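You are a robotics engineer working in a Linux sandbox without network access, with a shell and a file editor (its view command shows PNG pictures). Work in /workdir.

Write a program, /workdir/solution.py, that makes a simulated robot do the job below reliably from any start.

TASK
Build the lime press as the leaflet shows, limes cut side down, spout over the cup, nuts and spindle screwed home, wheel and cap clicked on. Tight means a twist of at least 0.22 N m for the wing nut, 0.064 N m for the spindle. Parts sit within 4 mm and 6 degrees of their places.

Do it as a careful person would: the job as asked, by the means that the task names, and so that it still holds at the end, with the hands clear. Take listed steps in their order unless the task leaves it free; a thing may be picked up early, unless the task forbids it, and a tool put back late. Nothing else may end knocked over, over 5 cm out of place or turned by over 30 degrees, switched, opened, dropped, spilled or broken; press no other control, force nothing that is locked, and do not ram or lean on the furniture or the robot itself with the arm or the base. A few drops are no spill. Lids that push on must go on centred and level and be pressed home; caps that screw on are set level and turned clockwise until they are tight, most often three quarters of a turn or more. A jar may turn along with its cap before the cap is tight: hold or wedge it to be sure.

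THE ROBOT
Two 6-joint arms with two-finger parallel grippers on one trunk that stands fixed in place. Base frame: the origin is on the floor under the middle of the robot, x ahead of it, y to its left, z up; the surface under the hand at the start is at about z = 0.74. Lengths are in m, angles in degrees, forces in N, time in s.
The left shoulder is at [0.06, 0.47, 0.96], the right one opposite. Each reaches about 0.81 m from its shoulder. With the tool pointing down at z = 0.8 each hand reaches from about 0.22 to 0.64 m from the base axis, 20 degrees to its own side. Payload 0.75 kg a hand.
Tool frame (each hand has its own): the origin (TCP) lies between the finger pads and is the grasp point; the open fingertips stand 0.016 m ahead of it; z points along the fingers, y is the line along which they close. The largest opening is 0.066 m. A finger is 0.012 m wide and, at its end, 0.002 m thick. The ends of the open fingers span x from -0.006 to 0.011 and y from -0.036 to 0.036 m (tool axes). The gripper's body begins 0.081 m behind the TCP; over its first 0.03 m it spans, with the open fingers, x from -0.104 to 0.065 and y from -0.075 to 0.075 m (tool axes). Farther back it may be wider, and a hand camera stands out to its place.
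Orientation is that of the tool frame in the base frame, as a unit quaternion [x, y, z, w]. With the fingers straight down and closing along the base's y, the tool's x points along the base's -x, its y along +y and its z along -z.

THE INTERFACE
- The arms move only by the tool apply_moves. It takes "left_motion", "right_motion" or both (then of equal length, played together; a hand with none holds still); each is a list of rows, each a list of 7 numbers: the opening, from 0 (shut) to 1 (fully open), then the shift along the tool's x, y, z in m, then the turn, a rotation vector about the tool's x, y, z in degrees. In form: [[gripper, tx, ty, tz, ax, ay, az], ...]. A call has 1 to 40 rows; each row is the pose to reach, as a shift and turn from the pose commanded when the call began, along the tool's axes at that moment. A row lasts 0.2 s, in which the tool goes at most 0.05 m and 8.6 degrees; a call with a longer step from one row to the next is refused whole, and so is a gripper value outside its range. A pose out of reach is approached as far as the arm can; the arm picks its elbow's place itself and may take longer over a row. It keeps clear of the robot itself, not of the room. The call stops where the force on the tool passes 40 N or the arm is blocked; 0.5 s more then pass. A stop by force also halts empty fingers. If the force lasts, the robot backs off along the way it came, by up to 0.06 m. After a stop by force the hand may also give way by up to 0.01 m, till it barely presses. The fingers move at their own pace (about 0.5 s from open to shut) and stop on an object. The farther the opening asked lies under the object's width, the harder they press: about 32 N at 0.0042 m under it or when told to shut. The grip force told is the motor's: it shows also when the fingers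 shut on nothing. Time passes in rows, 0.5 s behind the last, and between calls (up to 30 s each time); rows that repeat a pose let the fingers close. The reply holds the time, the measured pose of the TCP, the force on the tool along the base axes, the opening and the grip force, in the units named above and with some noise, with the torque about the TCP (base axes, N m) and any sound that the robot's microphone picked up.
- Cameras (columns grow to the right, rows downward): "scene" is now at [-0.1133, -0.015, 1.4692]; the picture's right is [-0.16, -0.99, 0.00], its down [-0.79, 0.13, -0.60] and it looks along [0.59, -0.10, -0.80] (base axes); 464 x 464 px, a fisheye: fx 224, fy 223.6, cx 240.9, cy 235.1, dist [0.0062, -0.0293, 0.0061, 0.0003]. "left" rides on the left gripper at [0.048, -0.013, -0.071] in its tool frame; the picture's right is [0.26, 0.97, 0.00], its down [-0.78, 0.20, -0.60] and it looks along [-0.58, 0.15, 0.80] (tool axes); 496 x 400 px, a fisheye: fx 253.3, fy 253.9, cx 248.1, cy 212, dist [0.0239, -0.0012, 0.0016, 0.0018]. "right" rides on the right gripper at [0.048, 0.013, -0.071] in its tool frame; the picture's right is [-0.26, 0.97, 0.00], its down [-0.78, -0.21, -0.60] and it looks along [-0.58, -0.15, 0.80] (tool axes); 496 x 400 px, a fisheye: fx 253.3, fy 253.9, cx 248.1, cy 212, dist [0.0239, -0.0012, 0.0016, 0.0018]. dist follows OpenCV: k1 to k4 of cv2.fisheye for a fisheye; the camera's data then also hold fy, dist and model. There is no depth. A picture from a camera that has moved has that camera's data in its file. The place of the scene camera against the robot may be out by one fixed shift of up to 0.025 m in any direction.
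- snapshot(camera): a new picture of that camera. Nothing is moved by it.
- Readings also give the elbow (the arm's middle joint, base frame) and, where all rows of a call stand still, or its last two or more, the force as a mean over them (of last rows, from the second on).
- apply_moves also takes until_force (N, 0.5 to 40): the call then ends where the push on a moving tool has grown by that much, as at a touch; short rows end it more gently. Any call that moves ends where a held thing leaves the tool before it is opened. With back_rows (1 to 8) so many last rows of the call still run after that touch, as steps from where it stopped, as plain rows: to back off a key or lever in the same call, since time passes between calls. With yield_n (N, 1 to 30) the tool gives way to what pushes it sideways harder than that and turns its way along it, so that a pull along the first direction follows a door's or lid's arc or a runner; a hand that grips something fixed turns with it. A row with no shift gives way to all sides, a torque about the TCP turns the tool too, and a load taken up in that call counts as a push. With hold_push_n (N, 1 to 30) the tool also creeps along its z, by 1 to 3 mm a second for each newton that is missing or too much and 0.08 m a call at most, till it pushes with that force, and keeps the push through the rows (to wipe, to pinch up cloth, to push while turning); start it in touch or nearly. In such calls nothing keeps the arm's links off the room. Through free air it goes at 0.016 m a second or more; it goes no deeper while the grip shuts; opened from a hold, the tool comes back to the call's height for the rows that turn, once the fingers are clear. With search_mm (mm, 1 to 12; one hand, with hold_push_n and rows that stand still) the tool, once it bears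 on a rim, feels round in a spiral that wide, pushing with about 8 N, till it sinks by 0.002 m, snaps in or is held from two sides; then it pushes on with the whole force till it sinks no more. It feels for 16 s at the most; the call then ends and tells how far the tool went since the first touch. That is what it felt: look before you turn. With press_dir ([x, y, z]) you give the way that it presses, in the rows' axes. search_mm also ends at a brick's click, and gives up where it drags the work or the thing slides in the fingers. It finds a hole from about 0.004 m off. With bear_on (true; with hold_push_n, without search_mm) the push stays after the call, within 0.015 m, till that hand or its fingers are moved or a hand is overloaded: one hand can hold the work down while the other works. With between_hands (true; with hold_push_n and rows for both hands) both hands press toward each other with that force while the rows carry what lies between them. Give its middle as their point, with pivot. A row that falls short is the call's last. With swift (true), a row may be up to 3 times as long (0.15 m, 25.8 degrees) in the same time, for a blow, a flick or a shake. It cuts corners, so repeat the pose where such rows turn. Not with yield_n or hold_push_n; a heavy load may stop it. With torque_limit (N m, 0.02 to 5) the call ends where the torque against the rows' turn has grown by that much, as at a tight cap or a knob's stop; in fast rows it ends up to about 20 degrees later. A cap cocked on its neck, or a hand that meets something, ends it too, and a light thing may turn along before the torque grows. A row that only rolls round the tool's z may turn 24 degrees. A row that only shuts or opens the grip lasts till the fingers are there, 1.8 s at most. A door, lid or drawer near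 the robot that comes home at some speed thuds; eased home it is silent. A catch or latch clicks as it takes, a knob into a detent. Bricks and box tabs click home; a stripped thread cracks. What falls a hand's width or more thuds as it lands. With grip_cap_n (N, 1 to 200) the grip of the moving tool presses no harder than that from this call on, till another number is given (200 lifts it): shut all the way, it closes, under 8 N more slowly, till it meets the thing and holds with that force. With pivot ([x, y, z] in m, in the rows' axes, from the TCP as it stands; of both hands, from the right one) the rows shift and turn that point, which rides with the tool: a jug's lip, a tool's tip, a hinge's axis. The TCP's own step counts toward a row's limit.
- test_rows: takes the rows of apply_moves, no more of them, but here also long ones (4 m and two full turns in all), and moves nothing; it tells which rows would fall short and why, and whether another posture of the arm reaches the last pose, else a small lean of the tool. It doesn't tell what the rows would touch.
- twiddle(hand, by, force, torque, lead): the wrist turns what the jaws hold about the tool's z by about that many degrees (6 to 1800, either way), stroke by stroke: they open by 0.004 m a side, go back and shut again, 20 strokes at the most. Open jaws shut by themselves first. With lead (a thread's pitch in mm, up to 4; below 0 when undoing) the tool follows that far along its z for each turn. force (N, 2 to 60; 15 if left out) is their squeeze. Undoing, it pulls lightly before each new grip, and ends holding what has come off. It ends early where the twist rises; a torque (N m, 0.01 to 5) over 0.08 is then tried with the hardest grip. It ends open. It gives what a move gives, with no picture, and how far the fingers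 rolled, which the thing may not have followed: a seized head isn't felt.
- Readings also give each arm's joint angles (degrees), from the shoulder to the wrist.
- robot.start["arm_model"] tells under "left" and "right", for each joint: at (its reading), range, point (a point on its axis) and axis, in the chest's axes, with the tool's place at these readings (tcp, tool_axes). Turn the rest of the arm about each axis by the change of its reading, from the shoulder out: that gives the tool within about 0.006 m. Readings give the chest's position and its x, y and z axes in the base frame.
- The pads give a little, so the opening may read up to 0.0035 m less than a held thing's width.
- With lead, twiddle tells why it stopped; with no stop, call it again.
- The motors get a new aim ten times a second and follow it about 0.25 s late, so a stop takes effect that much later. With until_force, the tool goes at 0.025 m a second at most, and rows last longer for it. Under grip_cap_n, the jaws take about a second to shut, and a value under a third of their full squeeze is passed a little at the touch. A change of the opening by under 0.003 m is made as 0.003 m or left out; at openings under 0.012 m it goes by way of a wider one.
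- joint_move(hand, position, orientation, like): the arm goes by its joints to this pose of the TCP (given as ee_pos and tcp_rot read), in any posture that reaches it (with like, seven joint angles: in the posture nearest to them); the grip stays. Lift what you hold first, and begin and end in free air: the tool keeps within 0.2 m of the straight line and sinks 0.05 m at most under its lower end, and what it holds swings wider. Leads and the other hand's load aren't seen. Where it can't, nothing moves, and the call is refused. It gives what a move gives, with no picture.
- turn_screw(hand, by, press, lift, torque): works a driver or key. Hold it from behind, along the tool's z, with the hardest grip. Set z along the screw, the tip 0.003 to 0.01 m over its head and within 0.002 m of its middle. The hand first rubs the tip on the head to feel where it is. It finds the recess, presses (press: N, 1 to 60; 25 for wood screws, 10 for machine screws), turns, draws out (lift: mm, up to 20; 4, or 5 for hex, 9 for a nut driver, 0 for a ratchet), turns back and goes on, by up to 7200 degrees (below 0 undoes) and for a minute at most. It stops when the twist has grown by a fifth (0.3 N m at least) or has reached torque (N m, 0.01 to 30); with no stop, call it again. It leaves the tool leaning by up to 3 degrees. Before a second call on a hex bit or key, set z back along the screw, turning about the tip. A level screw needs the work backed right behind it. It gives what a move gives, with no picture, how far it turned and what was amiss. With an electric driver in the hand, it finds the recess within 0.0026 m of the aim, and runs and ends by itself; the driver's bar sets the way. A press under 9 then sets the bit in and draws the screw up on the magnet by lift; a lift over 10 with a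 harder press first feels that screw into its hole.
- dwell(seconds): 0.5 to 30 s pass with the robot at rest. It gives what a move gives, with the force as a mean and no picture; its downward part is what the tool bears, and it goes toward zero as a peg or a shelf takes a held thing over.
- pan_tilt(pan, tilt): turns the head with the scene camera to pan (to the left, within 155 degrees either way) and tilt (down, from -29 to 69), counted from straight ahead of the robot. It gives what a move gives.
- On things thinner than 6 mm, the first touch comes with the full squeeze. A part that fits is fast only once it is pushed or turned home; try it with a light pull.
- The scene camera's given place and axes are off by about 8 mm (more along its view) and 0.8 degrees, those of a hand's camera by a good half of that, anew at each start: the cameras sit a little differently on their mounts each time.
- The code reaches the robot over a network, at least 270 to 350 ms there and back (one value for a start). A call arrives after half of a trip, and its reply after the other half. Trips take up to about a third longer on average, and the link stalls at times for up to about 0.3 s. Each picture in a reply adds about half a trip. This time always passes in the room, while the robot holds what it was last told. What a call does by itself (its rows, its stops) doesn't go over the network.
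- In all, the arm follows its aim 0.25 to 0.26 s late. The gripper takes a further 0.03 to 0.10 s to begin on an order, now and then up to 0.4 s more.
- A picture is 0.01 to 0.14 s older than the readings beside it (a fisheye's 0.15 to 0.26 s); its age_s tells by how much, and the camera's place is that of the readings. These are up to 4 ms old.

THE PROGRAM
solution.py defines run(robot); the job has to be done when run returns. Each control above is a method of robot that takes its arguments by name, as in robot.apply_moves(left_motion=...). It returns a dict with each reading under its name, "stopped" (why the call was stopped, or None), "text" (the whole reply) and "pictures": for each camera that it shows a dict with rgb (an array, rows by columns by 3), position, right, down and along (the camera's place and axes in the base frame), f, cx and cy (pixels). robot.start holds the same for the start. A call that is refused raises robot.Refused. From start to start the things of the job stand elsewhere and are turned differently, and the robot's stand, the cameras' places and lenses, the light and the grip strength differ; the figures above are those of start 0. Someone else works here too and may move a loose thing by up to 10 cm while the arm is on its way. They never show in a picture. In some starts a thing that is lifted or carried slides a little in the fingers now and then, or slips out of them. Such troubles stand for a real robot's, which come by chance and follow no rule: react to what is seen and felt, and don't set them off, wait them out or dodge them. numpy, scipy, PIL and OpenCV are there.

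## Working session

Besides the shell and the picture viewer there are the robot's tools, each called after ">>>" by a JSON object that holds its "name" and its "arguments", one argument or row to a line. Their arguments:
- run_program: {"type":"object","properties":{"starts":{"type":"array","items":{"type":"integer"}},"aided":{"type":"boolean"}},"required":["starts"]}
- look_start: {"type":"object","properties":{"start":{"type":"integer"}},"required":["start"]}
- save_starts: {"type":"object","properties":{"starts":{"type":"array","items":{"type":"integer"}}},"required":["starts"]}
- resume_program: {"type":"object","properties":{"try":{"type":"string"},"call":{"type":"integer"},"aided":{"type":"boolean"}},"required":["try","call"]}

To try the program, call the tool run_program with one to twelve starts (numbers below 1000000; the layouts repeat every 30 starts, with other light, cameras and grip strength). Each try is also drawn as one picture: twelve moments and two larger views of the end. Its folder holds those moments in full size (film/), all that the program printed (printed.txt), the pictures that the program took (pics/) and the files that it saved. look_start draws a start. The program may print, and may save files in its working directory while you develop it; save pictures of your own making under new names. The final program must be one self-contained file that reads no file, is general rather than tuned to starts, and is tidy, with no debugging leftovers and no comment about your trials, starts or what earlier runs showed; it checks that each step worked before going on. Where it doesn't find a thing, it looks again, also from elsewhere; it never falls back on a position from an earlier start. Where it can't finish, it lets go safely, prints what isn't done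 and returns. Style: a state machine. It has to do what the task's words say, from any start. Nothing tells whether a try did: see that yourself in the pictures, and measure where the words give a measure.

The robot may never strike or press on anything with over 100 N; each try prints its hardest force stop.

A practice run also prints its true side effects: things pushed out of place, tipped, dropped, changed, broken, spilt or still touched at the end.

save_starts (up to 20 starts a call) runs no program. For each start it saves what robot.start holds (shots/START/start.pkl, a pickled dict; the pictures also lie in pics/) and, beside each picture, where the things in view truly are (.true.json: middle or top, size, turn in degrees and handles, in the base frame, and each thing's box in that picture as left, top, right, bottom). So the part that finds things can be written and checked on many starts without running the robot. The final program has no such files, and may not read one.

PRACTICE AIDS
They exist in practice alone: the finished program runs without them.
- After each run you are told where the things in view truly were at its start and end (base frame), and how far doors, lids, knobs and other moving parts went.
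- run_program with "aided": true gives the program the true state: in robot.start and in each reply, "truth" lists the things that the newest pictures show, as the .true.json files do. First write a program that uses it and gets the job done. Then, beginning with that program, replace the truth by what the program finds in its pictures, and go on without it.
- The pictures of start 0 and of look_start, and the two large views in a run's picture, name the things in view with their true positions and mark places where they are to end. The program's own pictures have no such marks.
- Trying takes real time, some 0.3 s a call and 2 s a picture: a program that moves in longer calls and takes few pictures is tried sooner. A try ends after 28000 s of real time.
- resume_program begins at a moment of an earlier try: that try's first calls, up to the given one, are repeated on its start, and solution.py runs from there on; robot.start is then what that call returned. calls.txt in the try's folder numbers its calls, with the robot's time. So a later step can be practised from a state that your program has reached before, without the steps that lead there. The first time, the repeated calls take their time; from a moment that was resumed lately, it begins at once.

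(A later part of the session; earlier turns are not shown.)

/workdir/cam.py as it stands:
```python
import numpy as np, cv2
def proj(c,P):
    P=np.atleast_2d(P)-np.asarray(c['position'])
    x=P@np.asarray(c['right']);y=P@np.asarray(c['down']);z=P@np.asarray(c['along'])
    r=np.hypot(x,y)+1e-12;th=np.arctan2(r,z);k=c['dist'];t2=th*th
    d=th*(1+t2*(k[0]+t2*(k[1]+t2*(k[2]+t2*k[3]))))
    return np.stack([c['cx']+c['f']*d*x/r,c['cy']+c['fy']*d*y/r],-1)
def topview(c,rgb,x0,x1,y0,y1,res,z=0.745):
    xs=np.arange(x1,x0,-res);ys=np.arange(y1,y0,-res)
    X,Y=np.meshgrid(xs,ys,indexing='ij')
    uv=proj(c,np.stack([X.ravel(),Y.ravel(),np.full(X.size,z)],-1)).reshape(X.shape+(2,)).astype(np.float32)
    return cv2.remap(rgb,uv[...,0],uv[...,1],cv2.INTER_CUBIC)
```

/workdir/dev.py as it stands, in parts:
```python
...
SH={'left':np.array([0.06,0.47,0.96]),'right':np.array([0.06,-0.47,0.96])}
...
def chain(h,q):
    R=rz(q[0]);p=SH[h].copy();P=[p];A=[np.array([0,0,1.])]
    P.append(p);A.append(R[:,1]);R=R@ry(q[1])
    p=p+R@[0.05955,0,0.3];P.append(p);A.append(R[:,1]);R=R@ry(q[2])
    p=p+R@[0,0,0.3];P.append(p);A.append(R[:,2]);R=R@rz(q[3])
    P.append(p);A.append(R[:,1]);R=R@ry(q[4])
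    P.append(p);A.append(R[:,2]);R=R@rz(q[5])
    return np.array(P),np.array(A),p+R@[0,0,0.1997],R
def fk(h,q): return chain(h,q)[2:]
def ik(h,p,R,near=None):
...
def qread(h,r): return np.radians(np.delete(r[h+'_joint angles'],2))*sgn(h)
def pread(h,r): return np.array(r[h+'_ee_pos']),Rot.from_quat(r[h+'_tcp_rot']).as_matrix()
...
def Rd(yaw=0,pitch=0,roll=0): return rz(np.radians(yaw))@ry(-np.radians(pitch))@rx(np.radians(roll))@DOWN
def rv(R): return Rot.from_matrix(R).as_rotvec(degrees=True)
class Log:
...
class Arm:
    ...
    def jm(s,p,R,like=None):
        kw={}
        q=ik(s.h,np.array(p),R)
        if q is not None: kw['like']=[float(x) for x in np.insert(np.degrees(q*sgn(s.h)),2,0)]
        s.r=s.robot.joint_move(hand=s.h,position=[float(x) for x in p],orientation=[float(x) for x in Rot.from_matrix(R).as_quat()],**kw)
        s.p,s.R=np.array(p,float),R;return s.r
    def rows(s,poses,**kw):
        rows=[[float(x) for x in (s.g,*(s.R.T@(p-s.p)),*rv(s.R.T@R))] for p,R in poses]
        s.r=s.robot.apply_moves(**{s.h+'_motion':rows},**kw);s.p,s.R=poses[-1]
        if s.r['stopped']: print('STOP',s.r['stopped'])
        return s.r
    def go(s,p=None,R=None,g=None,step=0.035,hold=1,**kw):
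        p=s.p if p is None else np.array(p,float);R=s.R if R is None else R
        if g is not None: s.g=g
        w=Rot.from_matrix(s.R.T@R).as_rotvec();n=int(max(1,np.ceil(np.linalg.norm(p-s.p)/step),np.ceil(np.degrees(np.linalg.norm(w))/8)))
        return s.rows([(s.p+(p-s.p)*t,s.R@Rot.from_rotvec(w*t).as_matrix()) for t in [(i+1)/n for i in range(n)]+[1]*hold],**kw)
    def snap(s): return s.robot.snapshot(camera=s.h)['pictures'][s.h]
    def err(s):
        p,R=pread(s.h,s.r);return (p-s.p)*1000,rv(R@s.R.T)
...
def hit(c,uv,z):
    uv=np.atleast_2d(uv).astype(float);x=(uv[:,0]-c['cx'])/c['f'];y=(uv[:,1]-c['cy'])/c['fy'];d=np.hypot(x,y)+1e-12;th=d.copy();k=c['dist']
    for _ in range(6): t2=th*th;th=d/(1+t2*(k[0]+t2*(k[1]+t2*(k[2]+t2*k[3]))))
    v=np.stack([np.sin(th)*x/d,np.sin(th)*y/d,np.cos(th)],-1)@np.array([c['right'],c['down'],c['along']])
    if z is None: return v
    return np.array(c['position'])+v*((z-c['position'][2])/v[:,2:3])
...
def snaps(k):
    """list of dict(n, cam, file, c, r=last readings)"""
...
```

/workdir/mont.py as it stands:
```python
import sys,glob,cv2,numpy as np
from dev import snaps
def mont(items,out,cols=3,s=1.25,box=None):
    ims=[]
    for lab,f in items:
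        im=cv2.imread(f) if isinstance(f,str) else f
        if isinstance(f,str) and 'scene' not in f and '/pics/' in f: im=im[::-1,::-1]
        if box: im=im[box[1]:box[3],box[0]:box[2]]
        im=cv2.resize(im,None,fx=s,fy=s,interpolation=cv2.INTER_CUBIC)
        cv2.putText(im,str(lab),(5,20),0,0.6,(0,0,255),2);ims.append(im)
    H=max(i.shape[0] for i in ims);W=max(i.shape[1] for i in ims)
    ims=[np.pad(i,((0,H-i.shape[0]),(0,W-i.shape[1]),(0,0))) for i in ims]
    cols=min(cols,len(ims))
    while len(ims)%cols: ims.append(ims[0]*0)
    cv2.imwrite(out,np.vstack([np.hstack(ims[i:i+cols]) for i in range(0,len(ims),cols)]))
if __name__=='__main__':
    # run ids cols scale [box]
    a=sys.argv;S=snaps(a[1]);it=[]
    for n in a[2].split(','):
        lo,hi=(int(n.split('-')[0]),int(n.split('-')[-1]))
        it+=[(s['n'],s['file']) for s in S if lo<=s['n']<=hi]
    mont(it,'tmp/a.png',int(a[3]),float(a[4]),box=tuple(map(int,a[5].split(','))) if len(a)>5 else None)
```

View /workdir/tmp/a.png

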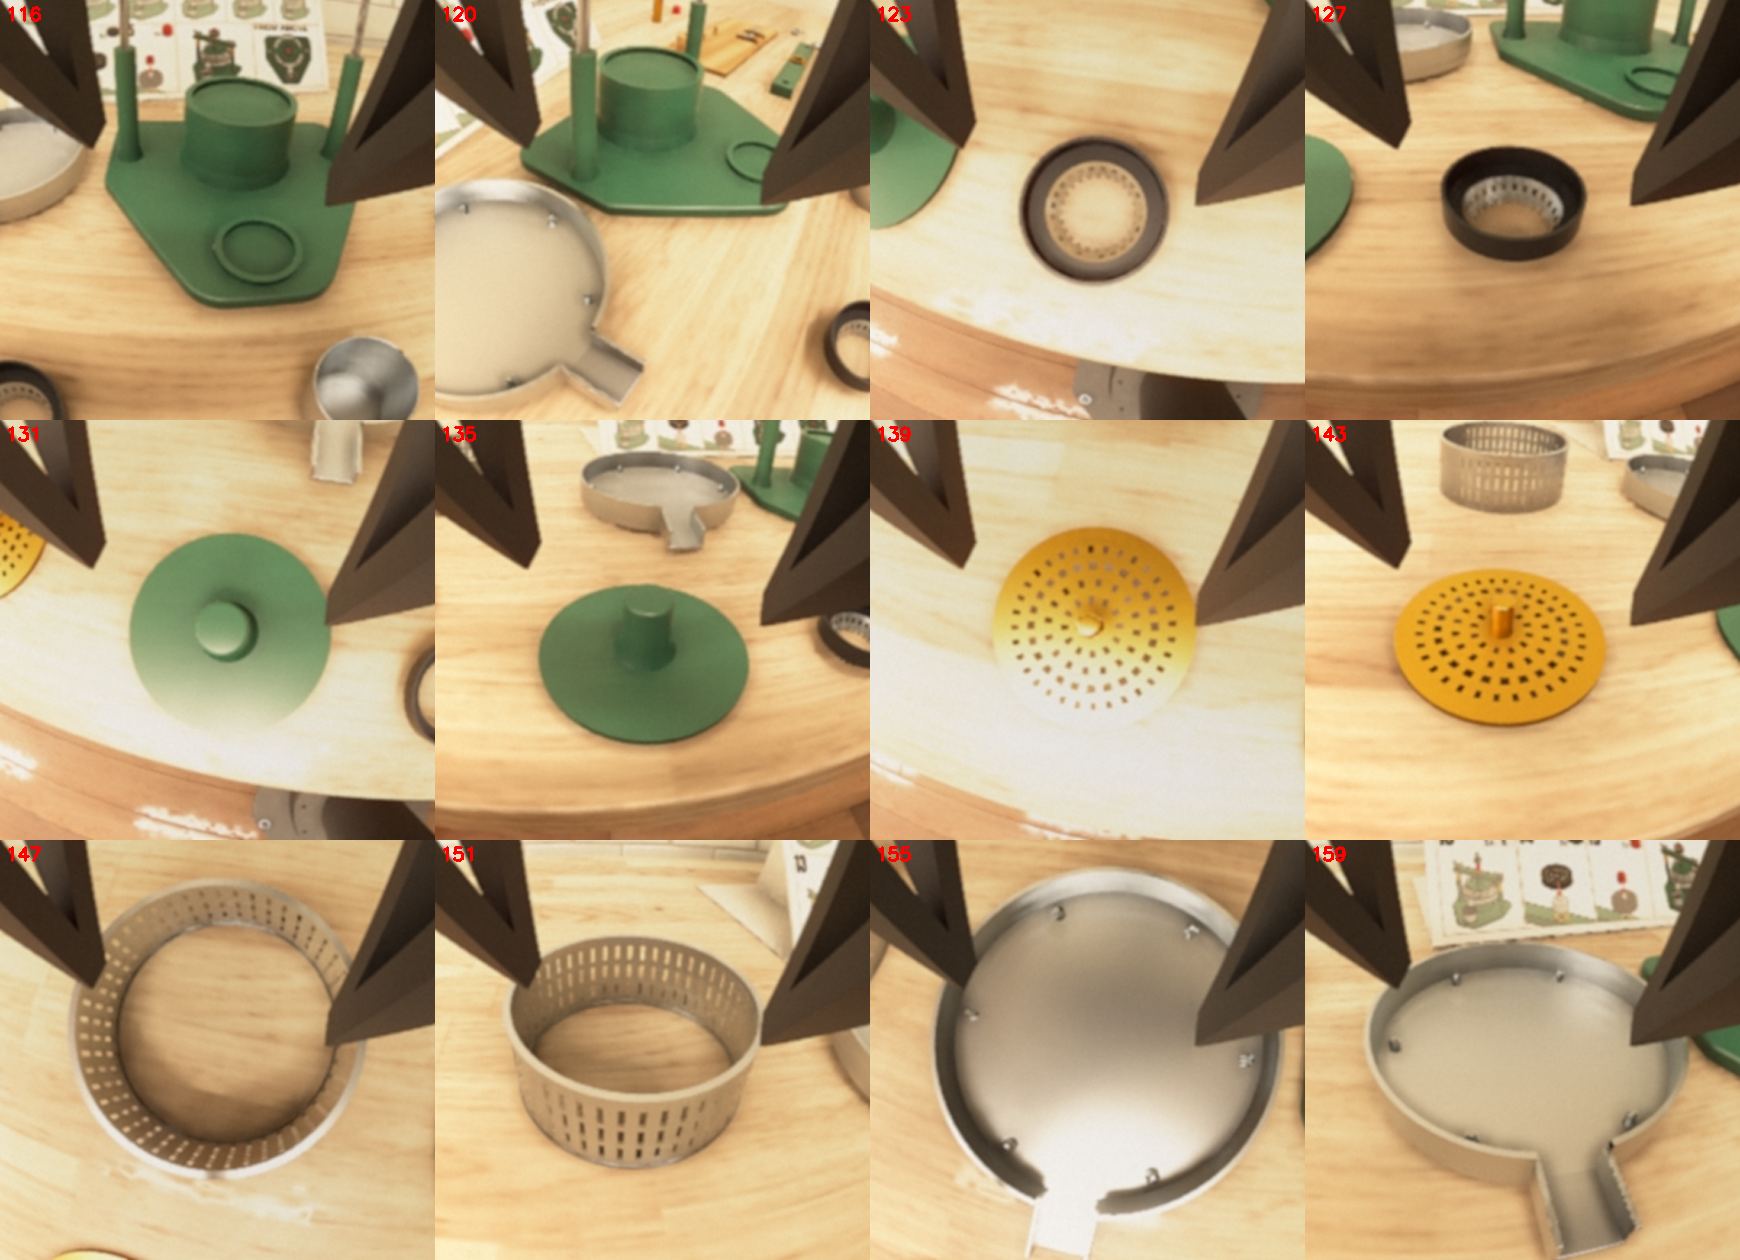

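```bash
cd /workdir; cat > ba.py <<'E'
import cv2,numpy as np,pickle
from dev import *
from cam import proj
from scipy.optimize import least_squares
from scipy.sparse import lil_matrix
Z=0.74
def axes(c): return np.array([c['right'],c['down'],c['along']]).T
def withpose(c,p,R): c=dict(c);c['position']=p;c['right'],c['down'],c['along']=R.T;return c
def fmask(h):
    ims=[cv2.imread(f'/workdir/shots/{s}/pics/000_{h}.png').max(2) for s in range(30)]
    m=(np.percentile(ims,70,axis=0)<135).astype(np.uint8)
    m=cv2.morphologyEx(m,cv2.MORPH_OPEN,np.ones((7,7),np.uint8))
    n,l,st,_=cv2.connectedComponentsWithStats(m);keep=np.zeros_like(m)
    for i in range(1,n):
        x,y,w,hh,a=st[i]
        if x==0 or x+w==496 or y+hh==400: keep[l==i]=1
    return cv2.dilate(keep,np.ones((15,15),np.uint8))==0
def top(c,img,mask,res=0.0008,ext=0.4):
    p=np.array(c['position']);xs=np.arange(max(0.15,p[0]-ext),min(0.9,p[0]+ext),res);ys=np.arange(p[1]-ext,p[1]+ext,res)
    X,Y=np.meshgrid(xs,ys,indexing='ij');P=np.stack([X.ravel(),Y.ravel(),np.full(X.size,Z)],-1)
    uv=proj(c,P).reshape(X.shape+(2,)).astype(np.float32)
    g=np.log(img[...,0].astype(np.float32)*0.5+img[...,1]*0.5+8).astype(np.float32)
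    t=cv2.remap(g,uv[...,0],uv[...,1],cv2.INTER_CUBIC);m=cv2.remap(mask.astype(np.uint8),uv[...,0],uv[...,1],cv2.INTER_NEAREST)
    d=np.linalg.norm(P-p,axis=1).reshape(X.shape);m&=((p[2]-Z)/d>0.4)&((P-p)@c['along']>0).reshape(X.shape)
    t=cv2.GaussianBlur(t,(0,0),1.2)-cv2.GaussianBlur(t,(0,0),10)
    t=np.clip(128+1500*t,0,255).astype(np.uint8)
    return t,m,(xs[0],ys[0],res)
def features(S):
    M={h:fmask(h) for h in SH};sift=cv2.SIFT_create(4000,contrastThreshold=0.02,edgeThreshold=20)
    for s in S:
        t,m,(x0,y0,res)=top(s['c'],cv2.imread(s['file']),M[s['cam']])
        kp=sift.detect(t,m)
        for k in kp: k.angle=0
        kp=list({(k.pt,k.size):k for k in kp}.values())
        kp,de=sift.compute(t,kp);pt=np.array([k.pt for k in kp])
        s['P']=np.stack([x0+pt[:,1]*res,y0+pt[:,0]*res,np.full(len(pt),Z)],-1);s['de']=de;s['uv']=proj(s['c'],s['P'])
        s['ray']=hit(s['c'],s['uv'],None)@axes(s['c'])
def match(S):
    out=[];bf=cv2.BFMatcher()
    for i in range(len(S)):
        for j in range(i):
            a,b=S[i],S[j]
            if np.linalg.norm(np.array(a['c']['position'])[:2]-np.array(b['c']['position'])[:2])>0.4: continue
            m=[(x.queryIdx,x.trainIdx) for x,y in bf.knnMatch(a['de'],b['de'],2) if x.distance<0.8*y.distance]
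            if len(m)<15: continue
            m=np.array(m);m=m[np.linalg.norm(a['P'][m[:,0]]-b['P'][m[:,1]],axis=1)<0.08]
            if len(m)<15: continue
            H,k=cv2.findHomography(a['P'][m[:,0],:2]*1000,b['P'][m[:,1],:2]*1000,cv2.RANSAC,1.2)
            if H is None or k.sum()<14: continue
            m=m[k[:,0]>0]
            if len(m)>60: m=m[np.random.permutation(len(m))[:60]]
            out.append((i,j,m))
    return out
def solve(S,Ms):
    I=np.concatenate([[i]*len(m) for i,j,m in Ms]);J=np.concatenate([[j]*len(m) for i,j,m in Ms])
    A=np.concatenate([S[i]['ray'][m[:,0]] for i,j,m in Ms]);B=np.concatenate([S[j]['ray'][m[:,1]] for i,j,m in Ms])
    p0=np.array([s['c']['position'] for s in S]);R0=Rot.from_matrix([axes(s['c']) for s in S]);n=len(S)
    def pose(x): x=x.reshape(n,6);return p0+x[:,:3]*0.01,(Rot.from_rotvec(x[:,3:]*0.03)*R0).as_matrix()
    def f(x):
        p,R=pose(x);a=np.einsum('nij,nj->ni',R[I],A);b=np.einsum('nij,nj->ni',R[J],B)
        ta=(Z-p[I,2])/a[:,2];tb=(Z-p[J,2])/b[:,2]
        d=(p[I]+a*ta[:,None]-p[J]-b*tb[:,None])[:,:2]/(np.hypot(ta/np.abs(a[:,2])**.5,tb/np.abs(b[:,2])**.5)/253)[:,None]
        return np.concatenate([d.ravel(),x*0.1])
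    sp=lil_matrix((2*len(I)+6*n,6*n),dtype=int)
    for k in range(6):
        for e in range(2): sp[2*np.arange(len(I))+e,6*I+k]=1;sp[2*np.arange(len(I))+e,6*J+k]=1
    sp[2*len(I)+np.arange(6*n),np.arange(6*n)]=1
    from scipy.optimize._numdiff import approx_derivative
    x=np.zeros(6*n);sp=sp.tocsr()
    for it in range(25):
        r=f(x);Jm=approx_derivative(f,x,method='2-point',abs_step=1e-5,sparsity=sp);sc=max(0.5,30*0.5**it);w=1/(1+(r/sc)**2);w[-6*n:]=1
        Hs=(Jm.T@Jm.multiply(w[:,None])).toarray();x-=np.linalg.solve(Hs,Jm.T@(w*r))
    r=f(x)[:-6*n];print('median res px',np.median(np.abs(r)))
    p,R=pose(x)
    for k,s in enumerate(S): s['tp'],s['tR'],s['nm']=p[k],R[k],int((I==k).sum()+(J==k).sum())
if __name__=='__main__':
    import sys
    S=[s for s in snaps(sys.argv[1]) if s['cam']!='scene'];features(S);Ms=match(S);print(len(Ms));solve(S,Ms)
    for s in S:
        print(s['n'],s['cam'],s['nm'],np.round((s['tp']-s['c']['position'])*1000,1),np.round(rv(s['tR']@axes(s['c']).T),2),np.round(np.degrees(qread(s['cam'],s['r']))))
        for k in ('P','de','uv','ray'): del s[k]
    pickle.dump(S,open(f'tmp/ba{sys.argv[1]}.pkl','wb'))
E
time python3 ba.py 005
```

```text
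188
median res px 0.13152125345052326
5 right 701 [ 6.3 -2.8  1. ] [ 2.43  3.6  -1.49] [ 30.   1. 112.   0.  69.  30.]
8 right 922 [ 5.6 -2.7  1.4] [ 3.3   3.26 -0.39] [19. 35. 61.  0. 86. 20.]
11 right 844 [ 8.1  4.6 -2.4] [ 4.11  2.68 -1.11] [  3.  20.  87.  -0.  76. -37.]
14 right 545 [6.9 0.7 0.7] [ 1.45  4.6  -1.  ] [ 43.  23.  80.   0.  77. -17.]
17 right 642 [ 1.  -5.4  1.8] [3.21 2.95 0.02] [17. 52. 39.  0. 92. 57.]
21 right 791 [ 7.2 -4.9  1.6] [ 3.27  3.3  -0.08] [ 20.  33.  60.   9. 112.  22.]
24 right 446 [ 4.4  7.1 -3.6] [ 2.93  4.05 -0.37] [ 19.  35.  60.  -0.  86. -81.]
27 right 47 [ 9.  -7.2  1.2] [-0.92  1.85 -3.15] [ 68.  37.  88. -25.  38.  56.]
31 right 136 [ 6.8 -4.7  4. ] [ 1.82  3.85 -1.44] [40. 44. 74. 13. 79. 36.]
35 right 44 [11.3 -5.8  1. ] [-0.41  2.45 -3.81] [ 53.  19. 122. -30.  19.  50.]
39 right 65 [ 6.9 -2.8  3.1] [ 1.57  3.46 -2.13] [ 39.  28. 103.  13.  66.  31.]
43 right 0 [0. 0. 0.] [-0.  0.  0.] [ 56.   6. 144. -56.  13.  80.]
47 right 395 [ 7.3 -0.9  2.1] [ 2.91  3.09 -2.2 ] [18. 34. 93.  6. 73. 15.]
51 right 104 [10.   1.3  0.8] [ 3.01  2.91 -2.25] [ 18.   8. 140.  32.   9. -42.]
55 right 619 [8.  1.2 1. ] [ 3.28  2.55 -2.58] [  6.  29. 103.   2.  69.   5.]
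59 right 157 [13.8  4.5  0.9] [ 4.44  0.9  -1.98] [ -4.   5. 146.  62.  16. -92.]
63 right 594 [8.4 2.2 0. ] [ 3.64  2.15 -2.57] [ -3.  29. 100.  -1.  71.  -2.]
67 right 339 [14.6  5.9  0.7] [ 4.57  0.44 -1.95] [-17.   8. 140.  51.  23. -92.]
71 right 656 [7.5 0.4 1.3] [ 3.75  2.62 -1.78] [ 6. 44. 72.  2. 83.  5.]
75 right 434 [11.5  4.4  0.6] [ 4.17  1.75 -1.87] [ -1.  17. 126.  39.  20. -66.]
79 right 237 [ 6.6 -3.4  3.8] [ 2.77  3.6  -1.22] [27. 50. 62.  9. 86. 25.]
83 right 99 [ 8.4 -2.8  0.5] [ 1.48  3.26 -2.73] [ 32.  21. 119.  -3.  16.   5.]
87 right 162 [8.5 0.6 0.9] [ 3.03  3.11 -1.98] [ 17.  29. 104.  14.  24. -24.]
91 right 234 [ 7.3 -0.1  1. ] [ 2.83  3.28 -1.6 ] [ 22.  40.  83.   6.  34. -12.]
95 right 49 [ 6.  -0.2  0.1] [ 1.91  3.27 -1.7 ] [32. 48. 66. -1. 42.  2.]
99 right 354 [ 5.5 -1.8  0.2] [ 3.32  2.75 -1.38] [12. 52. 58. -7. 46. 16.]
103 right 783 [ 6.3 -2.2  0.3] [ 3.17  3.39 -0.32] [ 22.  -7. 101.  -0.  87.  22.]
105 left 362 [-12.5   1.3  -4.5] [ 1.99 -0.67 -0.87] [-23.  -7. 110.  -0.  78. -22.]
109 left 374 [-15.9   1.3  -3. ] [ 1.96 -0.19 -0.84] [-9. 20. 85. -0. 76. -9.]
113 left 372 [-12.    4.5  -3.2] [ 1.79 -1.27 -0.37] [-35.  24.  66.  -0.  91.   5.]
116 left 264 [-8.3  2.9 -2.7] [ 1.85 -1.55 -1.3 ] [-58.  18. 101.  24.  45. -58.]
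120 left 189 [-12.1   3.6  -3.5] [ 1.75 -0.62 -1.42] [-21.  14. 108. -27.  45.  66.]
123 left 153 [-9.6  2.9 -2.1] [ 1.46 -0.7  -1.62] [-39.  33.  94. -13.  70. -33.]
127 left 61 [-13.1  -0.2  -0.3] [ 2.49 -2.32 -1.44] [-58.  12. 134.  48.  20. -82.]
131 left 219 [-14.2   2.2  -4.6] [ 1.41 -1.21 -1.67] [-24.  21. 106.  -8.  72. -20.]
135 left 128 [-12.9   5.   -7.4] [ 0.62 -2.35 -2.38] [-38.  -8. 153.  34.  14. -50.]
139 left 190 [-14.1  -1.1  -1.7] [ 1.29  0.34 -1.64] [  2.  21. 107.   0.  73.   2.]
143 left 178 [-16.3  -5.4  -2.3] [ 0.85  0.58 -1.37] [ 19.  -6. 153. -50.  20.  84.]
147 left 125 [-17.   -1.8  -0.1] [ 1.89  0.2  -0.39] [ -1.  63.  31.  -0. 109.  -1.]
151 left 208 [-18.   -2.4  -2.6] [ 1.69  0.04 -1.58] [  5.  18. 114. -23.  28.  44.]
155 left 94 [-13.2   1.4  -0.8] [ 1.86 -0.37 -0.42] [-20.  64.  30.  -7. 106. -20.]
159 left 176 [-14.    0.7  -1.7] [ 2.05 -0.49 -1.58] [-24.  20. 115.   5.  19.  -8.]
real	0m52.040s
user	1m17.336s
sys	0m2.686s
```

```bash
cd /workdir; cat > fit1.py <<'E'
from ba import *
import sys
S=pickle.load(open(f'tmp/ba{sys.argv[1]}.pkl','rb'))
def gtorque(h,q):
    P,A,p,R=chain(h,q)
    ms=[(1,(P[1]+P[2])/2,0.8),(2,P[2]+(P[3]-P[2])*0.35,0.35),(3,P[2]+(P[3]-P[2])*0.8,0.4),(4,P[3]+R[:,2]*0.05,0.12),(5,P[3]+R[:,2]*0.11-R[:,0]*0.01,0.45)]
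    return np.array([sum(A[j]@np.cross(c-P[j],[0,0,-9.81*m]) for k,c,m in ms if k>=j) for j in range(6)])
for h in SH:
    T=[s for s in S if s['cam']==h and s['nm']>80]
    if not T: continue
    # nominal mount
    Ms=[]
    for s in T:
        p,R=pread(h,s['r']);Ms.append(np.r_[R.T@(s['c']['position']-p),Rot.from_matrix(R.T@axes(s['c'])).as_rotvec()])
    Ms=np.array(Ms);print(h,'mount',Ms.mean(0),Ms.std(0)*1000)
    mp=Ms.mean(0)[:3];mR=Rot.from_rotvec(Ms.mean(0)[3:]).as_matrix()
    for s in T:
        R=axes(s['c'])@mR.T;R=Rot.from_matrix(R).as_matrix();s['q']=ik(h,s['c']['position']-R@mp,R,qread(h,s['r']));s['g']=gtorque(h,s['q'])
    print('q vs read',np.degrees(np.std([s['q']-qread(h,s['r']) for s in T],axis=0)))
    def f(x,mode,show=False):
        out=[]
        for s in T:
            dq=np.radians(x[:6]+(mode>0)*x[16:22]*s['g']+(mode>1)*x[22:28]*np.tanh(s['g']/0.03))
            p,R=fk(h,s['q']+dq);cp=p+R@(mp+x[6:9]/1000);cR=R@mR@Rot.from_rotvec(x[9:12],degrees=True).as_matrix()
            G=rz(np.radians(x[14]));o=np.array([0.45,0,Z]);tp=G@(s['tp']-o)*(1+x[15]/100)+o+[x[12]/1000,x[13]/1000,0];tR=G@s['tR']
            e=np.r_[(tp-cp)*1000,rv(tR@cR.T)]
            out.append(e*[1,1,1,4,4,4])
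            if show:
                P,A,_,_=chain(h,s['q']);J=np.vstack([np.cross(A,cp-P).T*17.45,A.T*4]);d=np.linalg.solve(J.T@J+np.eye(6)*0.3,J.T@out[-1])
                print(s['n'],np.round(e,2),np.round(d,2),np.round(s['g'],2))
        return np.r_[np.ravel(out),x*0.05]
    for mode in (0,1,2):
        r=least_squares(f,np.zeros(28),args=(mode,));e=r.fun[:-28].reshape(-1,6)/[1,1,1,4,4,4]
        print(mode,'rms',e.std(0),'\n off',r.x[:6],'mount',r.x[6:12],'gauge',r.x[12:16],'\n comp',r.x[16:22],r.x[22:])
    f(r.x,2,True)
E
python3 fit1.py 005
```

```text
left mount [ 0.048  -0.0131 -0.0705 -0.5446 -0.418   1.2643] [0.1742 0.1995 0.2389 0.7942 0.7496 0.7644]
q vs read [0.045  0.0676 0.0847 0.0564 0.0667 0.0611]
0 rms [1.0739 1.1919 1.3645 0.2782 0.4522 0.226 ] 
 off [-0.6271 -0.5508  0.8397  2.0278  0.0845  0.2054] mount [ 2.2013 -0.7352  0.4404 -0.3505 -0.1938  0.2671] gauge [ 3.7868 -4.3511 -0.8053  1.0405] 
 comp [0. 0. 0. 0. 0. 0.] [0. 0. 0. 0. 0. 0.]
1 rms [1.1157 1.1133 1.3487 0.2794 0.445  0.2104] 
 off [-0.5759 -0.9341  1.3059  2.0597  0.0857  0.117 ] mount [ 2.7787 -1.0818  0.7383 -0.2245 -0.2049  0.3322] gauge [ 4.011  -4.6425 -0.7279  1.1498] 
 comp [ 0.      0.0586 -0.2003 -1.0247  0.2242  0.7031] [0. 0. 0. 0. 0. 0.]
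2 rms [1.0836 1.067  1.3386 0.2988 0.4304 0.1956] 
 off [-0.5861 -0.4728  0.7352  2.0476  0.08    0.1787] mount [ 2.7335 -0.8921  0.5478 -0.2598 -0.1316  0.2773] gauge [ 4.1248 -4.772  -0.7296  1.2199] 
 comp [-0.      0.0662 -0.2754  1.8745 -1.0606  0.2038] [-0.     -0.4728  0.7352 -0.3002  0.2144  6.6546]
105 [ 0.18 -0.59  0.42 -0.14  0.23 -0.04] [-0.01  0.13 -0.17 -0.22  0.19  0.08] [ 0.    3.32  2.95 -0.02  0.04  0.  ]
109 [-0.48  0.5   0.17 -0.21  0.05  0.04] [ 0.12 -0.1   0.14 -0.22 -0.02  0.13] [ 0.    5.56  2.92 -0.01  0.04  0.  ]
113 [-0.53 -0.    0.19  0.02 -0.13 -0.08] [-0.07 -0.14  0.16  0.09 -0.11  0.01] [ 0.    5.96  3.01  0.01  0.04 -0.  ]
116 [-0.36 -1.28  0.48  0.41  0.15 -0.03] [-0.17  0.25 -0.5  -0.11  0.67  0.18] [ 0.    5.32  2.79 -0.16  0.14  0.  ]
120 [ 0.93 -0.48 -0.08  0.18  0.08 -0.07] [-0.06  0.22 -0.31  0.27  0.17 -0.21] [ 0.    4.94  2.7   0.17  0.11 -0.  ]
123 [ 2.18 -0.93 -0.08  0.19  0.26 -0.05] [ 0.08  0.47 -0.77  0.07  0.6  -0.04] [ 0.    5.86  2.28  0.07 -0.13  0.  ]
131 [-0.5   0.23 -2.58  0.   -0.6  -0.17] [-0.1  -0.02  0.41  0.23 -0.91  0.05] [ 0.    4.98  2.26  0.05 -0.14  0.  ]
135 [-1.09  3.26 -3.64 -0.84 -1.33 -0.35] [ 0.85 -0.37  1.27  2.92 -2.31 -2.  ] [ 0.    2.24  1.98 -0.05  0.17  0.  ]
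139 [ 2.13  0.01 -0.75 -0.28  0.25 -0.04] [ 0.05  0.51 -0.57 -0.23  0.3   0.24] [ 0.    4.95  2.2  -0.   -0.15 -0.  ]
143 [ 0.23  0.37  1.4  -0.11  0.32  0.54] [ 0.2  -0.1  -0.19  0.94  0.27 -1.34] [ 0.    2.27  1.84  0.09  0.03 -0.  ]
147 [-1.79 -0.35  0.7  -0.06  0.15  0.1 ] [-0.01 -0.56  1.04 -0.1  -0.28 -0.1 ] [ 0.    7.78  2.81  0.   -0.17  0.  ]
151 [-0.96 -0.07  0.29  0.13 -0.03 -0.06] [-0.04 -0.19  0.23  0.14 -0.1  -0.05] [ 0.    4.99  2.46  0.09  0.19 -0.  ]
155 [0.07 0.52 0.88 0.1  0.21 0.13] [ 0.06  0.02 -0.14 -0.01  0.33 -0.11] [ 0.    7.82  2.83  0.05 -0.14  0.  ]
159 [-0.03 -1.17  1.    0.36  0.25  0.22] [-0.2   0.03 -0.33  0.68  0.7  -0.9 ] [ 0.    5.04  2.38 -0.01  0.27  0.  ]
right mount [ 0.0469  0.0119 -0.0707 -0.4486 -0.5822  1.7593] [0.5587 0.5156 0.4943 0.7542 0.9418 0.9079]
q vs read [0.0733 0.1103 0.2344 0.2371 0.1386 0.2594]
0 rms [0.3351 0.4432 0.5262 0.061  0.092  0.0555] 
 off [-1.0684 -0.0765  0.0475  3.7145  2.4847 -1.1535] mount [-4.7116 -3.7914  1.4173 -0.0975 -0.0564  1.167 ] gauge [-1.9842 -2.1168 -0.7988  0.5091] 
 comp [0. 0. 0. 0. 0. 0.] [0. 0. 0. 0. 0. 0.]
1 rms [0.3106 0.4327 0.4993 0.0521 0.0518 0.0471] 
 off [-1.0705  0.0939  0.1643  3.7248  2.5518 -1.1219] mount [-4.6638 -3.7126  1.1088 -0.1    -0.0515  1.1398] gauge [-1.4191 -1.4338 -0.8088  0.6462] 
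 comp [-0.     -0.0091 -0.1163 -0.0203 -0.4339  1.6343] [0. 0. 0. 0. 0. 0.]
2 rms [0.3085 0.4272 0.5004 0.0498 0.053  0.0439] 
 off [-1.0709  0.0438  0.0857  3.7161  2.5517 -1.1189] mount [-4.647  -3.7136  1.0963 -0.0993 -0.0501  1.1489] gauge [-1.4341 -1.4525 -0.8087  0.6495] 
 comp [ 0.     -0.0079 -0.1192 -0.2408 -0.5569  0.0439] [0.     0.0438 0.0857 0.0179 0.0225 1.5655]
5 [-0.04 -0.29 -0.15  0.06  0.01 -0.02] [-0.06 -0.03  0.07  0.06 -0.06 -0.06] [ 0.    3.87  2.77  0.02  0.02 -0.  ]
8 [ 0.14 -0.37  0.28 -0.02  0.04  0.  ] [-0.04  0.01 -0.07 -0.    0.09 -0.04] [ 0.    6.73  3.    0.02  0.03 -0.  ]
11 [-0.5  -0.59 -0.81  0.01 -0.08  0.03] [-0.07 -0.08  0.27  0.   -0.26 -0.1 ] [ 0.    5.53  2.87 -0.02  0.02  0.  ]
14 [ 0.56  0.23  1.16 -0.08 -0.03 -0.08] [-0.01  0.06 -0.32 -0.08  0.28  0.08] [ 0.    5.85  2.93 -0.01  0.03  0.  ]
17 [-0.14 -0.66 -0.31  0.05  0.14 -0.03] [-0.08 -0.02  0.13  0.09  0.02 -0.05] [ 0.    7.59  2.98  0.04 -0.   -0.  ]
21 [ 0.57 -0.46 -0.47 -0.05 -0.01 -0.01] [-0.06  0.1  -0.08 -0.07  0.   -0.06] [ 0.    6.37  2.78 -0.06 -0.19 -0.  ]
24 [ 0.58 -0.45  0.35  0.04 -0.05 -0.01] [-0.07  0.05 -0.16  0.02  0.04 -0.07] [ 0.    6.7   2.97 -0.04  0.    0.  ]
31 [-0.07  0.28  0.65 -0.01 -0.05  0.02] [ 0.04 -0.06 -0.05 -0.04  0.06  0.05] [ 0.    6.76  2.52 -0.08 -0.12 -0.  ]
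47 [-0.05 -0.04 -0.01  0.02 -0.01  0.07] [ 0.01 -0.01  0.01 -0.01 -0.02 -0.06] [ 0.    5.89  2.24 -0.03 -0.14 -0.  ]
51 [ 0.39  0.36  0.5   0.09 -0.01  0.03] [ 0.01 -0.05 -0.1   0.05  0.12 -0.02] [ 0.    3.58  1.84 -0.03  0.2   0.  ]
55 [-0.04  0.14 -0.24  0.02 -0.03  0.06] [ 0.03  0.01  0.02  0.01 -0.07 -0.04] [ 0.    5.4   2.09 -0.01 -0.15 -0.  ]
59 [-0.31 -0.55 -0.27  0.03  0.04  0.07] [-0.15  0.04  0.02  0.02  0.1  -0.2 ] [ 0.    3.1   1.65 -0.07 -0.02  0.  ]
63 [-0.08  0.08 -0.67 -0.02  0.    0.08] [ 0.03  0.07  0.04 -0.04 -0.1  -0.02] [ 0.    5.53  2.17  0.01 -0.15 -0.  ]
67 [-0.13  0.26 -0.53  0.02  0.04 -0.02] [ 0.04  0.09  0.03  0.13 -0.06 -0.07] [ 0.    3.47  1.78 -0.1  -0.01  0.  ]
71 [ 0.16  0.22 -0.35 -0.    0.06  0.07] [ 0.03  0.09 -0.09 -0.01  0.05 -0.04] [ 0.    6.78  2.51 -0.01 -0.15 -0.  ]
75 [ 0.04  0.3  -0.41 -0.   -0.03 -0.04] [ 0.06  0.06  0.01  0.1  -0.11 -0.03] [ 0.    4.49  2.03 -0.09  0.1   0.  ]
79 [0.1  0.04 0.68 0.01 0.04 0.06] [ 0.   -0.02 -0.1   0.01  0.15 -0.04] [ 0.    7.15  2.62 -0.06 -0.14 -0.  ]
83 [-0.52  0.73  0.5   0.14 -0.03 -0.02] [ 0.11 -0.11  0.06  0.11 -0.05  0.05] [0.   4.94 2.21 0.01 0.27 0.  ]
87 [ 0.02  0.39  0.21  0.09  0.03 -0.05] [ 0.02 -0.01 -0.03  0.1   0.04  0.01] [ 0.    5.79  2.44 -0.04  0.24  0.  ]
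91 [-0.39  0.69  0.19  0.08 -0.08  0.  ] [ 0.08 -0.07  0.1   0.04 -0.14  0.05] [ 0.    6.77  2.77 -0.03  0.26  0.  ]
99 [-0.29  0.38 -0.57 -0.03  0.1  -0.01] [ 0.05  0.06  0.   -0.03  0.05  0.07] [ 0.    7.68  3.05  0.05  0.25 -0.  ]
103 [ 0.01 -0.69 -0.21  0.02  0.   -0.04] [-0.13 -0.05  0.09  0.02 -0.05 -0.09] [ 0.    3.35  3.    0.02  0.03 -0.  ]
```

```bash
cd /workdir
cat > solution.py <<'E'
import sys; sys.path.insert(0,'/workdir')
from dev import *
def run(robot):
    robot=Log(robot)
    L=Arm(robot,'left');Rr=Arm(robot,'right')
    L.jm([0.35,0.40,0.95],Rd(0,15));Rr.jm([0.55,-0.45,0.9],Rd(0,15))
    for A in (L,Rr):
        for g in (1,0.75,0.5,0.25,0):
            A.go(g=g,hold=4);A.snap();print(robot.n,A.h,g,A.r[A.h+'_opening'],A.r[A.h+'_grip_force'])
        A.go(g=1,hold=3)
    Rr.go([0.33,-0.12,0.9],Rd(0))
    L.go([0.33,0.25,0.9],Rd(-90,50));L.go([0.33,0.04,0.86],Rd(-90,50))
    for yaw in (0,30,60,90,120,150,180):
        Rr.go(R=Rd(yaw),hold=3);L.snap();print(robot.n,yaw,*Rr.err())
    Rr.go(R=Rd(90),g=0,hold=4);L.snap()
    L.go([0.33,0.3,0.95],Rd(0))
    # control tests in joint space
    def jgo(A,qs):
        A.rows([fk(A.h,q) for q in qs]);q=ik(A.h,*pread(A.h,A.r),qs[-1]);return np.degrees(q-qs[-1])
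    for A,p in ((Rr,[0.4,-0.2,0.93]),(L,[0.4,0.3,0.9])):
        A.jm(p,Rd(20 if A is Rr else -20));q0=ik(A.h,A.p,A.R)
        print('settle')
        for k in range(4): print(jgo(A,[q0]*3),A.r[A.h+'_contact_force'])
        print('steps')
        for d in (2,2.2,2.4,2.2,2.0,1.8,1.6,1.4,1.2,1.0,0.5,0,-2,-1.8,-1.6,-1.4,-1,0):
            print(d,jgo(A,[q0+np.radians(d)*np.array([1,-1,-1,1,1,1])]*3),A.r[A.h+'_contact_force'])
E
```

```text
(no output)
```

>>> {"name": "run_program", "arguments": {
  "starts": [14]
}}

```text
start 14: the program ran to its end; ended at 140 s after 90 calls; force stops 0; side effects: none; picture: runs/006_start14/film.png
truly, at the start (base frame, m): screw press base middle [0.511, 0.058, 0.837], turned -88.0 degrees; juice cup middle [0.332, 0.024, 0.76], turned 89.0 degrees; pip strainer middle [0.325, 0.187, 0.751], turned 67.0 degrees; juice pan middle [0.521, 0.268, 0.754], turned -89.0 degrees; slotted press ring middle [0.564, 0.464, 0.765], turned -118.0 degrees; brass sieve middle [0.371, 0.488, 0.752], turned 157.0 degrees; lime half middle [0.368, -0.138, 0.753], turned 69.0 degrees; lime half middle [0.295, -0.054, 0.753], turned -71.0 degrees; lime half middle [0.285, -0.308, 0.753], turned -12.0 degrees; press plate middle [0.34, 0.31, 0.759], turned -92.0 degrees; crossbar middle [0.46, -0.225, 0.75], turned -90.0 degrees; brass sleeve middle [0.403, -0.493, 0.765], turned -115.0 degrees; washer middle [0.557, -0.276, 0.757], turned -92.0 degrees; brass sleeve middle [0.732, -0.267, 0.765], turned 156.0 degrees; washer middle [0.556, -0.316, 0.757], turned -92.0 degrees; wing nut middle [0.3, -0.21, 0.747], turned -59.0 degrees
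truly, at the end (base frame, m): screw press base middle [0.511, 0.058, 0.837], turned -88.0 degrees; juice cup middle [0.332, 0.024, 0.76], turned 89.0 degrees; pip strainer middle [0.325, 0.187, 0.751], turned 67.0 degrees; juice pan middle [0.521, 0.268, 0.754], turned -89.0 degrees; slotted press ring middle [0.564, 0.464, 0.765], turned -118.0 degrees; brass sieve middle [0.371, 0.488, 0.752], turned 157.0 degrees; lime half middle [0.368, -0.138, 0.753], turned 69.0 degrees; lime half middle [0.295, -0.054, 0.753], turned -71.0 degrees; lime half middle [0.285, -0.308, 0.753], turned -12.0 degrees; press plate middle [0.34, 0.31, 0.759], turned -92.0 degrees; crossbar middle [0.46, -0.225, 0.75], turned -90.0 degrees; brass sleeve middle [0.403, -0.493, 0.765], turned -115.0 degrees; washer middle [0.557, -0.276, 0.757], turned -92.0 degrees; brass sleeve middle [0.732, -0.267, 0.765], turned 156.0 degrees; wing nut middle [0.3, -0.21, 0.747], turned -59.0 degrees; wing nut middle [0.493, -0.423, 0.748], turned -98.0 degrees
9 -0.1086 -0.0432  0.0168] [5.6, 5.6, 1.3]
1.8 [ 0.3187  1.2467  0.2129 -0.0515  0.0189  0.2281] [5.5, 4.8, 0.6]
1.6 [ 0.165   1.0607  0.3088  0.0494 -0.0233  0.0955] [4.8, 4.7, 0.8]
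1.4 [ 0.2085  0.7913  0.2088 -0.0773  0.0669  0.1206] [0.8, 1.6, -0.9]
1.2 [-0.0095  0.5156  0.3027  0.0673 -0.0444  0.1393] [2.5, 2.4, 1.8]
1.0 [-0.0168  0.3557  0.3419  0.2118 -0.2193  0.142 ] [-0.8, -0.5, 1.6]
0.5 [ 0.0462  0.2803  0.0928  0.2028  0.1506 -0.096 ] [0.5, 0.9, 3.3]
0 [ 0.0487  0.194   0.229   0.0672 -0.0663  0.1037] [0.4, -0.5, 2.9]
-2 [-0.0542  0.5577 -0.3403  0.2307  0.3933  0.0936] [-0.6, 0.5, 3.1]
-1.8 [-0.2204  0.7482 -0.063   0.0316  0.1264 -0.0709] [1.1, 1.2, 1.7]
-1.6 [-0.2441  1.0414  0.0318  0.0601  0.0956 -0.1817] [2.1, 1.3, -1.0]
-1.4 [-0.1316  1.2387  0.1843 -0.2893  0.1608 -0.1515] [1.7, 0.2, -1.4]
-1 [-0.1473  1.5552  0.6598 -0.3939  0.029  -0.3917] [-0.2, -0.4, -4.0]
0 [-0.2907  1.6987  0.7381 -0.0967 -0.1793 -0.2933] [1.6, 0.6, -4.6]
settle
[-0.1499  0.2672  0.739   0.0857  0.3327 -0.2682] [-5.8, 2.2, 0.1]
[-0.0852  0.2902  0.6831 -0.0371  0.3326 -0.1443] [-4.4, 3.2, 0.1]
[-0.0956  0.2962  0.6287  0.      0.2713 -0.1726] [-5.2, 2.7, -0.2]
[-0.0888  0.3384  0.5456  0.0002  0.3123 -0.1659] [-4.9, 2.0, 1.0]
steps
2 [-0.0838  1.5765  0.9654 -0.0691 -0.3305  0.0205] [-0.7, -0.2, -5.5]
2.2 [-0.119   1.7345  0.5843 -0.2463 -0.0251  0.1048] [0.0, 0.5, -4.6]
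2.4 [-0.2201  1.7083  0.7111 -0.0169 -0.0669  0.0467] [0.8, -0.7, -5.5]
2.2 [-0.0378  1.4066  0.5511  0.2478 -0.024   0.0861] [4.0, -2.2, -2.5]
2.0 [ 0.117   1.281   0.1912 -0.0796  0.2586  0.3636] [4.0, -2.2, -1.0]
1.8 [ 0.3032  1.0358  0.1185 -0.0256 -0.007   0.1349] [5.6, -3.0, 0.0]
1.6 [0.2199 0.8149 0.0099 0.0552 0.1003 0.1024] [5.3, -1.5, 1.9]
1.4 [ 0.218   0.6287  0.0623 -0.0194  0.0905  0.105 ] [0.8, 0.2, 0.8]
1.2 [ 0.1033  0.4308 -0.034   0.1847  0.1904  0.099 ] [2.3, -1.6, 2.8]
1.0 [0.1405 0.2435 0.0457 0.267  0.0716 0.0705] [2.2, -0.4, 2.4]
0.5 [0.0973 0.0734 0.0133 0.2996 0.0186 0.3446] [0.9, -0.2, 4.1]
0 [0.2229 0.0639 0.0392 0.0151 0.259  0.2515] [1.3, 0.6, 3.1]
-2 [ 0.2743  0.4394 -0.1431  0.178   0.2077  0.2275] [1.9, -0.8, 3.2]
-1.8 [ 0.0998  0.6094  0.1478 -0.0218 -0.0524  0.0546] [1.6, -1.3, 1.5]
-1.6 [-0.0961  0.7924  0.3942  0.0337 -0.2106 -0.1623] [1.6, -1.6, -1.4]
-1.4 [-0.1231  1.0429  0.6002 -0.143  -0.0954  0.1538] [1.2, -1.9, -2.5]
-1 [-0.277   1.2488  1.0369  0.0246 -0.3038 -0.0731] [-0.3, -1.5, -5.0]
0 [-0.1707  1.6816  0.5847 -0.0882 -0.0171 -0.0912] [1.5, -0.8, -4.2]
```

```bash
cd /workdir; head -42 runs/006_start14/printed.txt; python3 mont.py 006 28-45 4 0.95
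```

```text
4 left 1 0.0659 0.1
6 left 0.75 0.05 0.1
8 left 0.5 0.0331 0.2
10 left 0.25 0.0169 0.0
12 left 0 0.0 24.0
15 right 1 0.0659 0.1
17 right 0.75 0.05 0.1
19 right 0.5 0.0331 0.0
21 right 0.25 0.0169 0.1
23 right 0 0.0 24.5
29 0 [-2.3 -3.  -5.8] [-1.0313  0.3438  0.2292]
31 30 [-2.5 -1.9 -6.1] [-0.7311  0.5157 -0.3438]
33 60 [-2.7 -2.4 -6.2] [-0.8554  0.5648 -0.2544]
35 90 [-1.6 -2.1 -6.2] [-0.6483  0.4862 -0.3242]
37 120 [-1.9 -2.6 -6.8] [-0.6374  0.5003 -0.0015]
39 150 [-1.7 -2.7 -6.8] [-0.6856  0.5395 -0.1285]
41 180 [-1.5 -2.8 -6.8] [-0.8021  0.4584 -0.3438]
settle
[ 0.0139  1.672   0.6378  0.0725 -0.0045 -0.4053] [2.3, 2.4, -3.5]
[ 0.0428  1.6243  0.6071  0.0163 -0.0271 -0.3571] [2.2, 2.8, -3.3]
[ 0.047   1.6606  0.5095  0.0165  0.0343 -0.353 ] [5.5, 3.8, -2.5]
[ 0.0718  1.5768  0.5763 -0.0399 -0.0497 -0.309 ] [3.5, 3.8, -2.1]
steps
2 [-0.084   1.5602  0.3814 -0.1729  0.0961 -0.0814] [5.1, 5.2, -0.6]
2.2 [-0.1249  1.6743  0.6141 -0.2703 -0.1114 -0.2642] [3.0, 1.2, -3.6]
2.4 [-0.0071  1.9189  0.4668 -0.5156  0.1378 -0.1214] [0.7, 0.8, -5.1]
2.2 [ 0.1718  1.7144  0.1948 -0.2741  0.258   0.0457] [6.5, 4.9, 0.1]
2.0 [ 0.1411  1.4054  0.1009 -0.1086 -0.0432  0.0168] [5.6, 5.6, 1.3]
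1.8 [ 0.3187  1.2467  0.2129 -0.0515  0.0189  0.2281] [5.5, 4.8, 0.6]
1.6 [ 0.165   1.0607  0.3088  0.0494 -0.0233  0.0955] [4.8, 4.7, 0.8]
1.4 [ 0.2085  0.7913  0.2088 -0.0773  0.0669  0.1206] [0.8, 1.6, -0.9]
1.2 [-0.0095  0.5156  0.3027  0.0673 -0.0444  0.1393] [2.5, 2.4, 1.8]
1.0 [-0.0168  0.3557  0.3419  0.2118 -0.2193  0.142 ] [-0.8, -0.5, 1.6]
0.5 [ 0.0462  0.2803  0.0928  0.2028  0.1506 -0.096 ] [0.5, 0.9, 3.3]
0 [ 0.0487  0.194   0.229   0.0672 -0.0663  0.1037] [0.4, -0.5, 2.9]
-2 [-0.0542  0.5577 -0.3403  0.2307  0.3933  0.0936] [-0.6, 0.5, 3.1]
-1.8 [-0.2204  0.7482 -0.063   0.0316  0.1264 -0.0709] [1.1, 1.2, 1.7]
-1.6 [-0.2441  1.0414  0.0318  0.0601  0.0956 -0.1817] [2.1, 1.3, -1.0]
-1.4 [-0.1316  1.2387  0.1843 -0.2893  0.1608 -0.1515] [1.7, 0.2, -1.4]
-1 [-0.1473  1.5552  0.6598 -0.3939  0.029  -0.3917] [-0.2, -0.4, -4.0]
0 [-0.2907  1.6987  0.7381 -0.0967 -0.1793 -0.2933] [1.6, 0.6, -4.6]
settle
```

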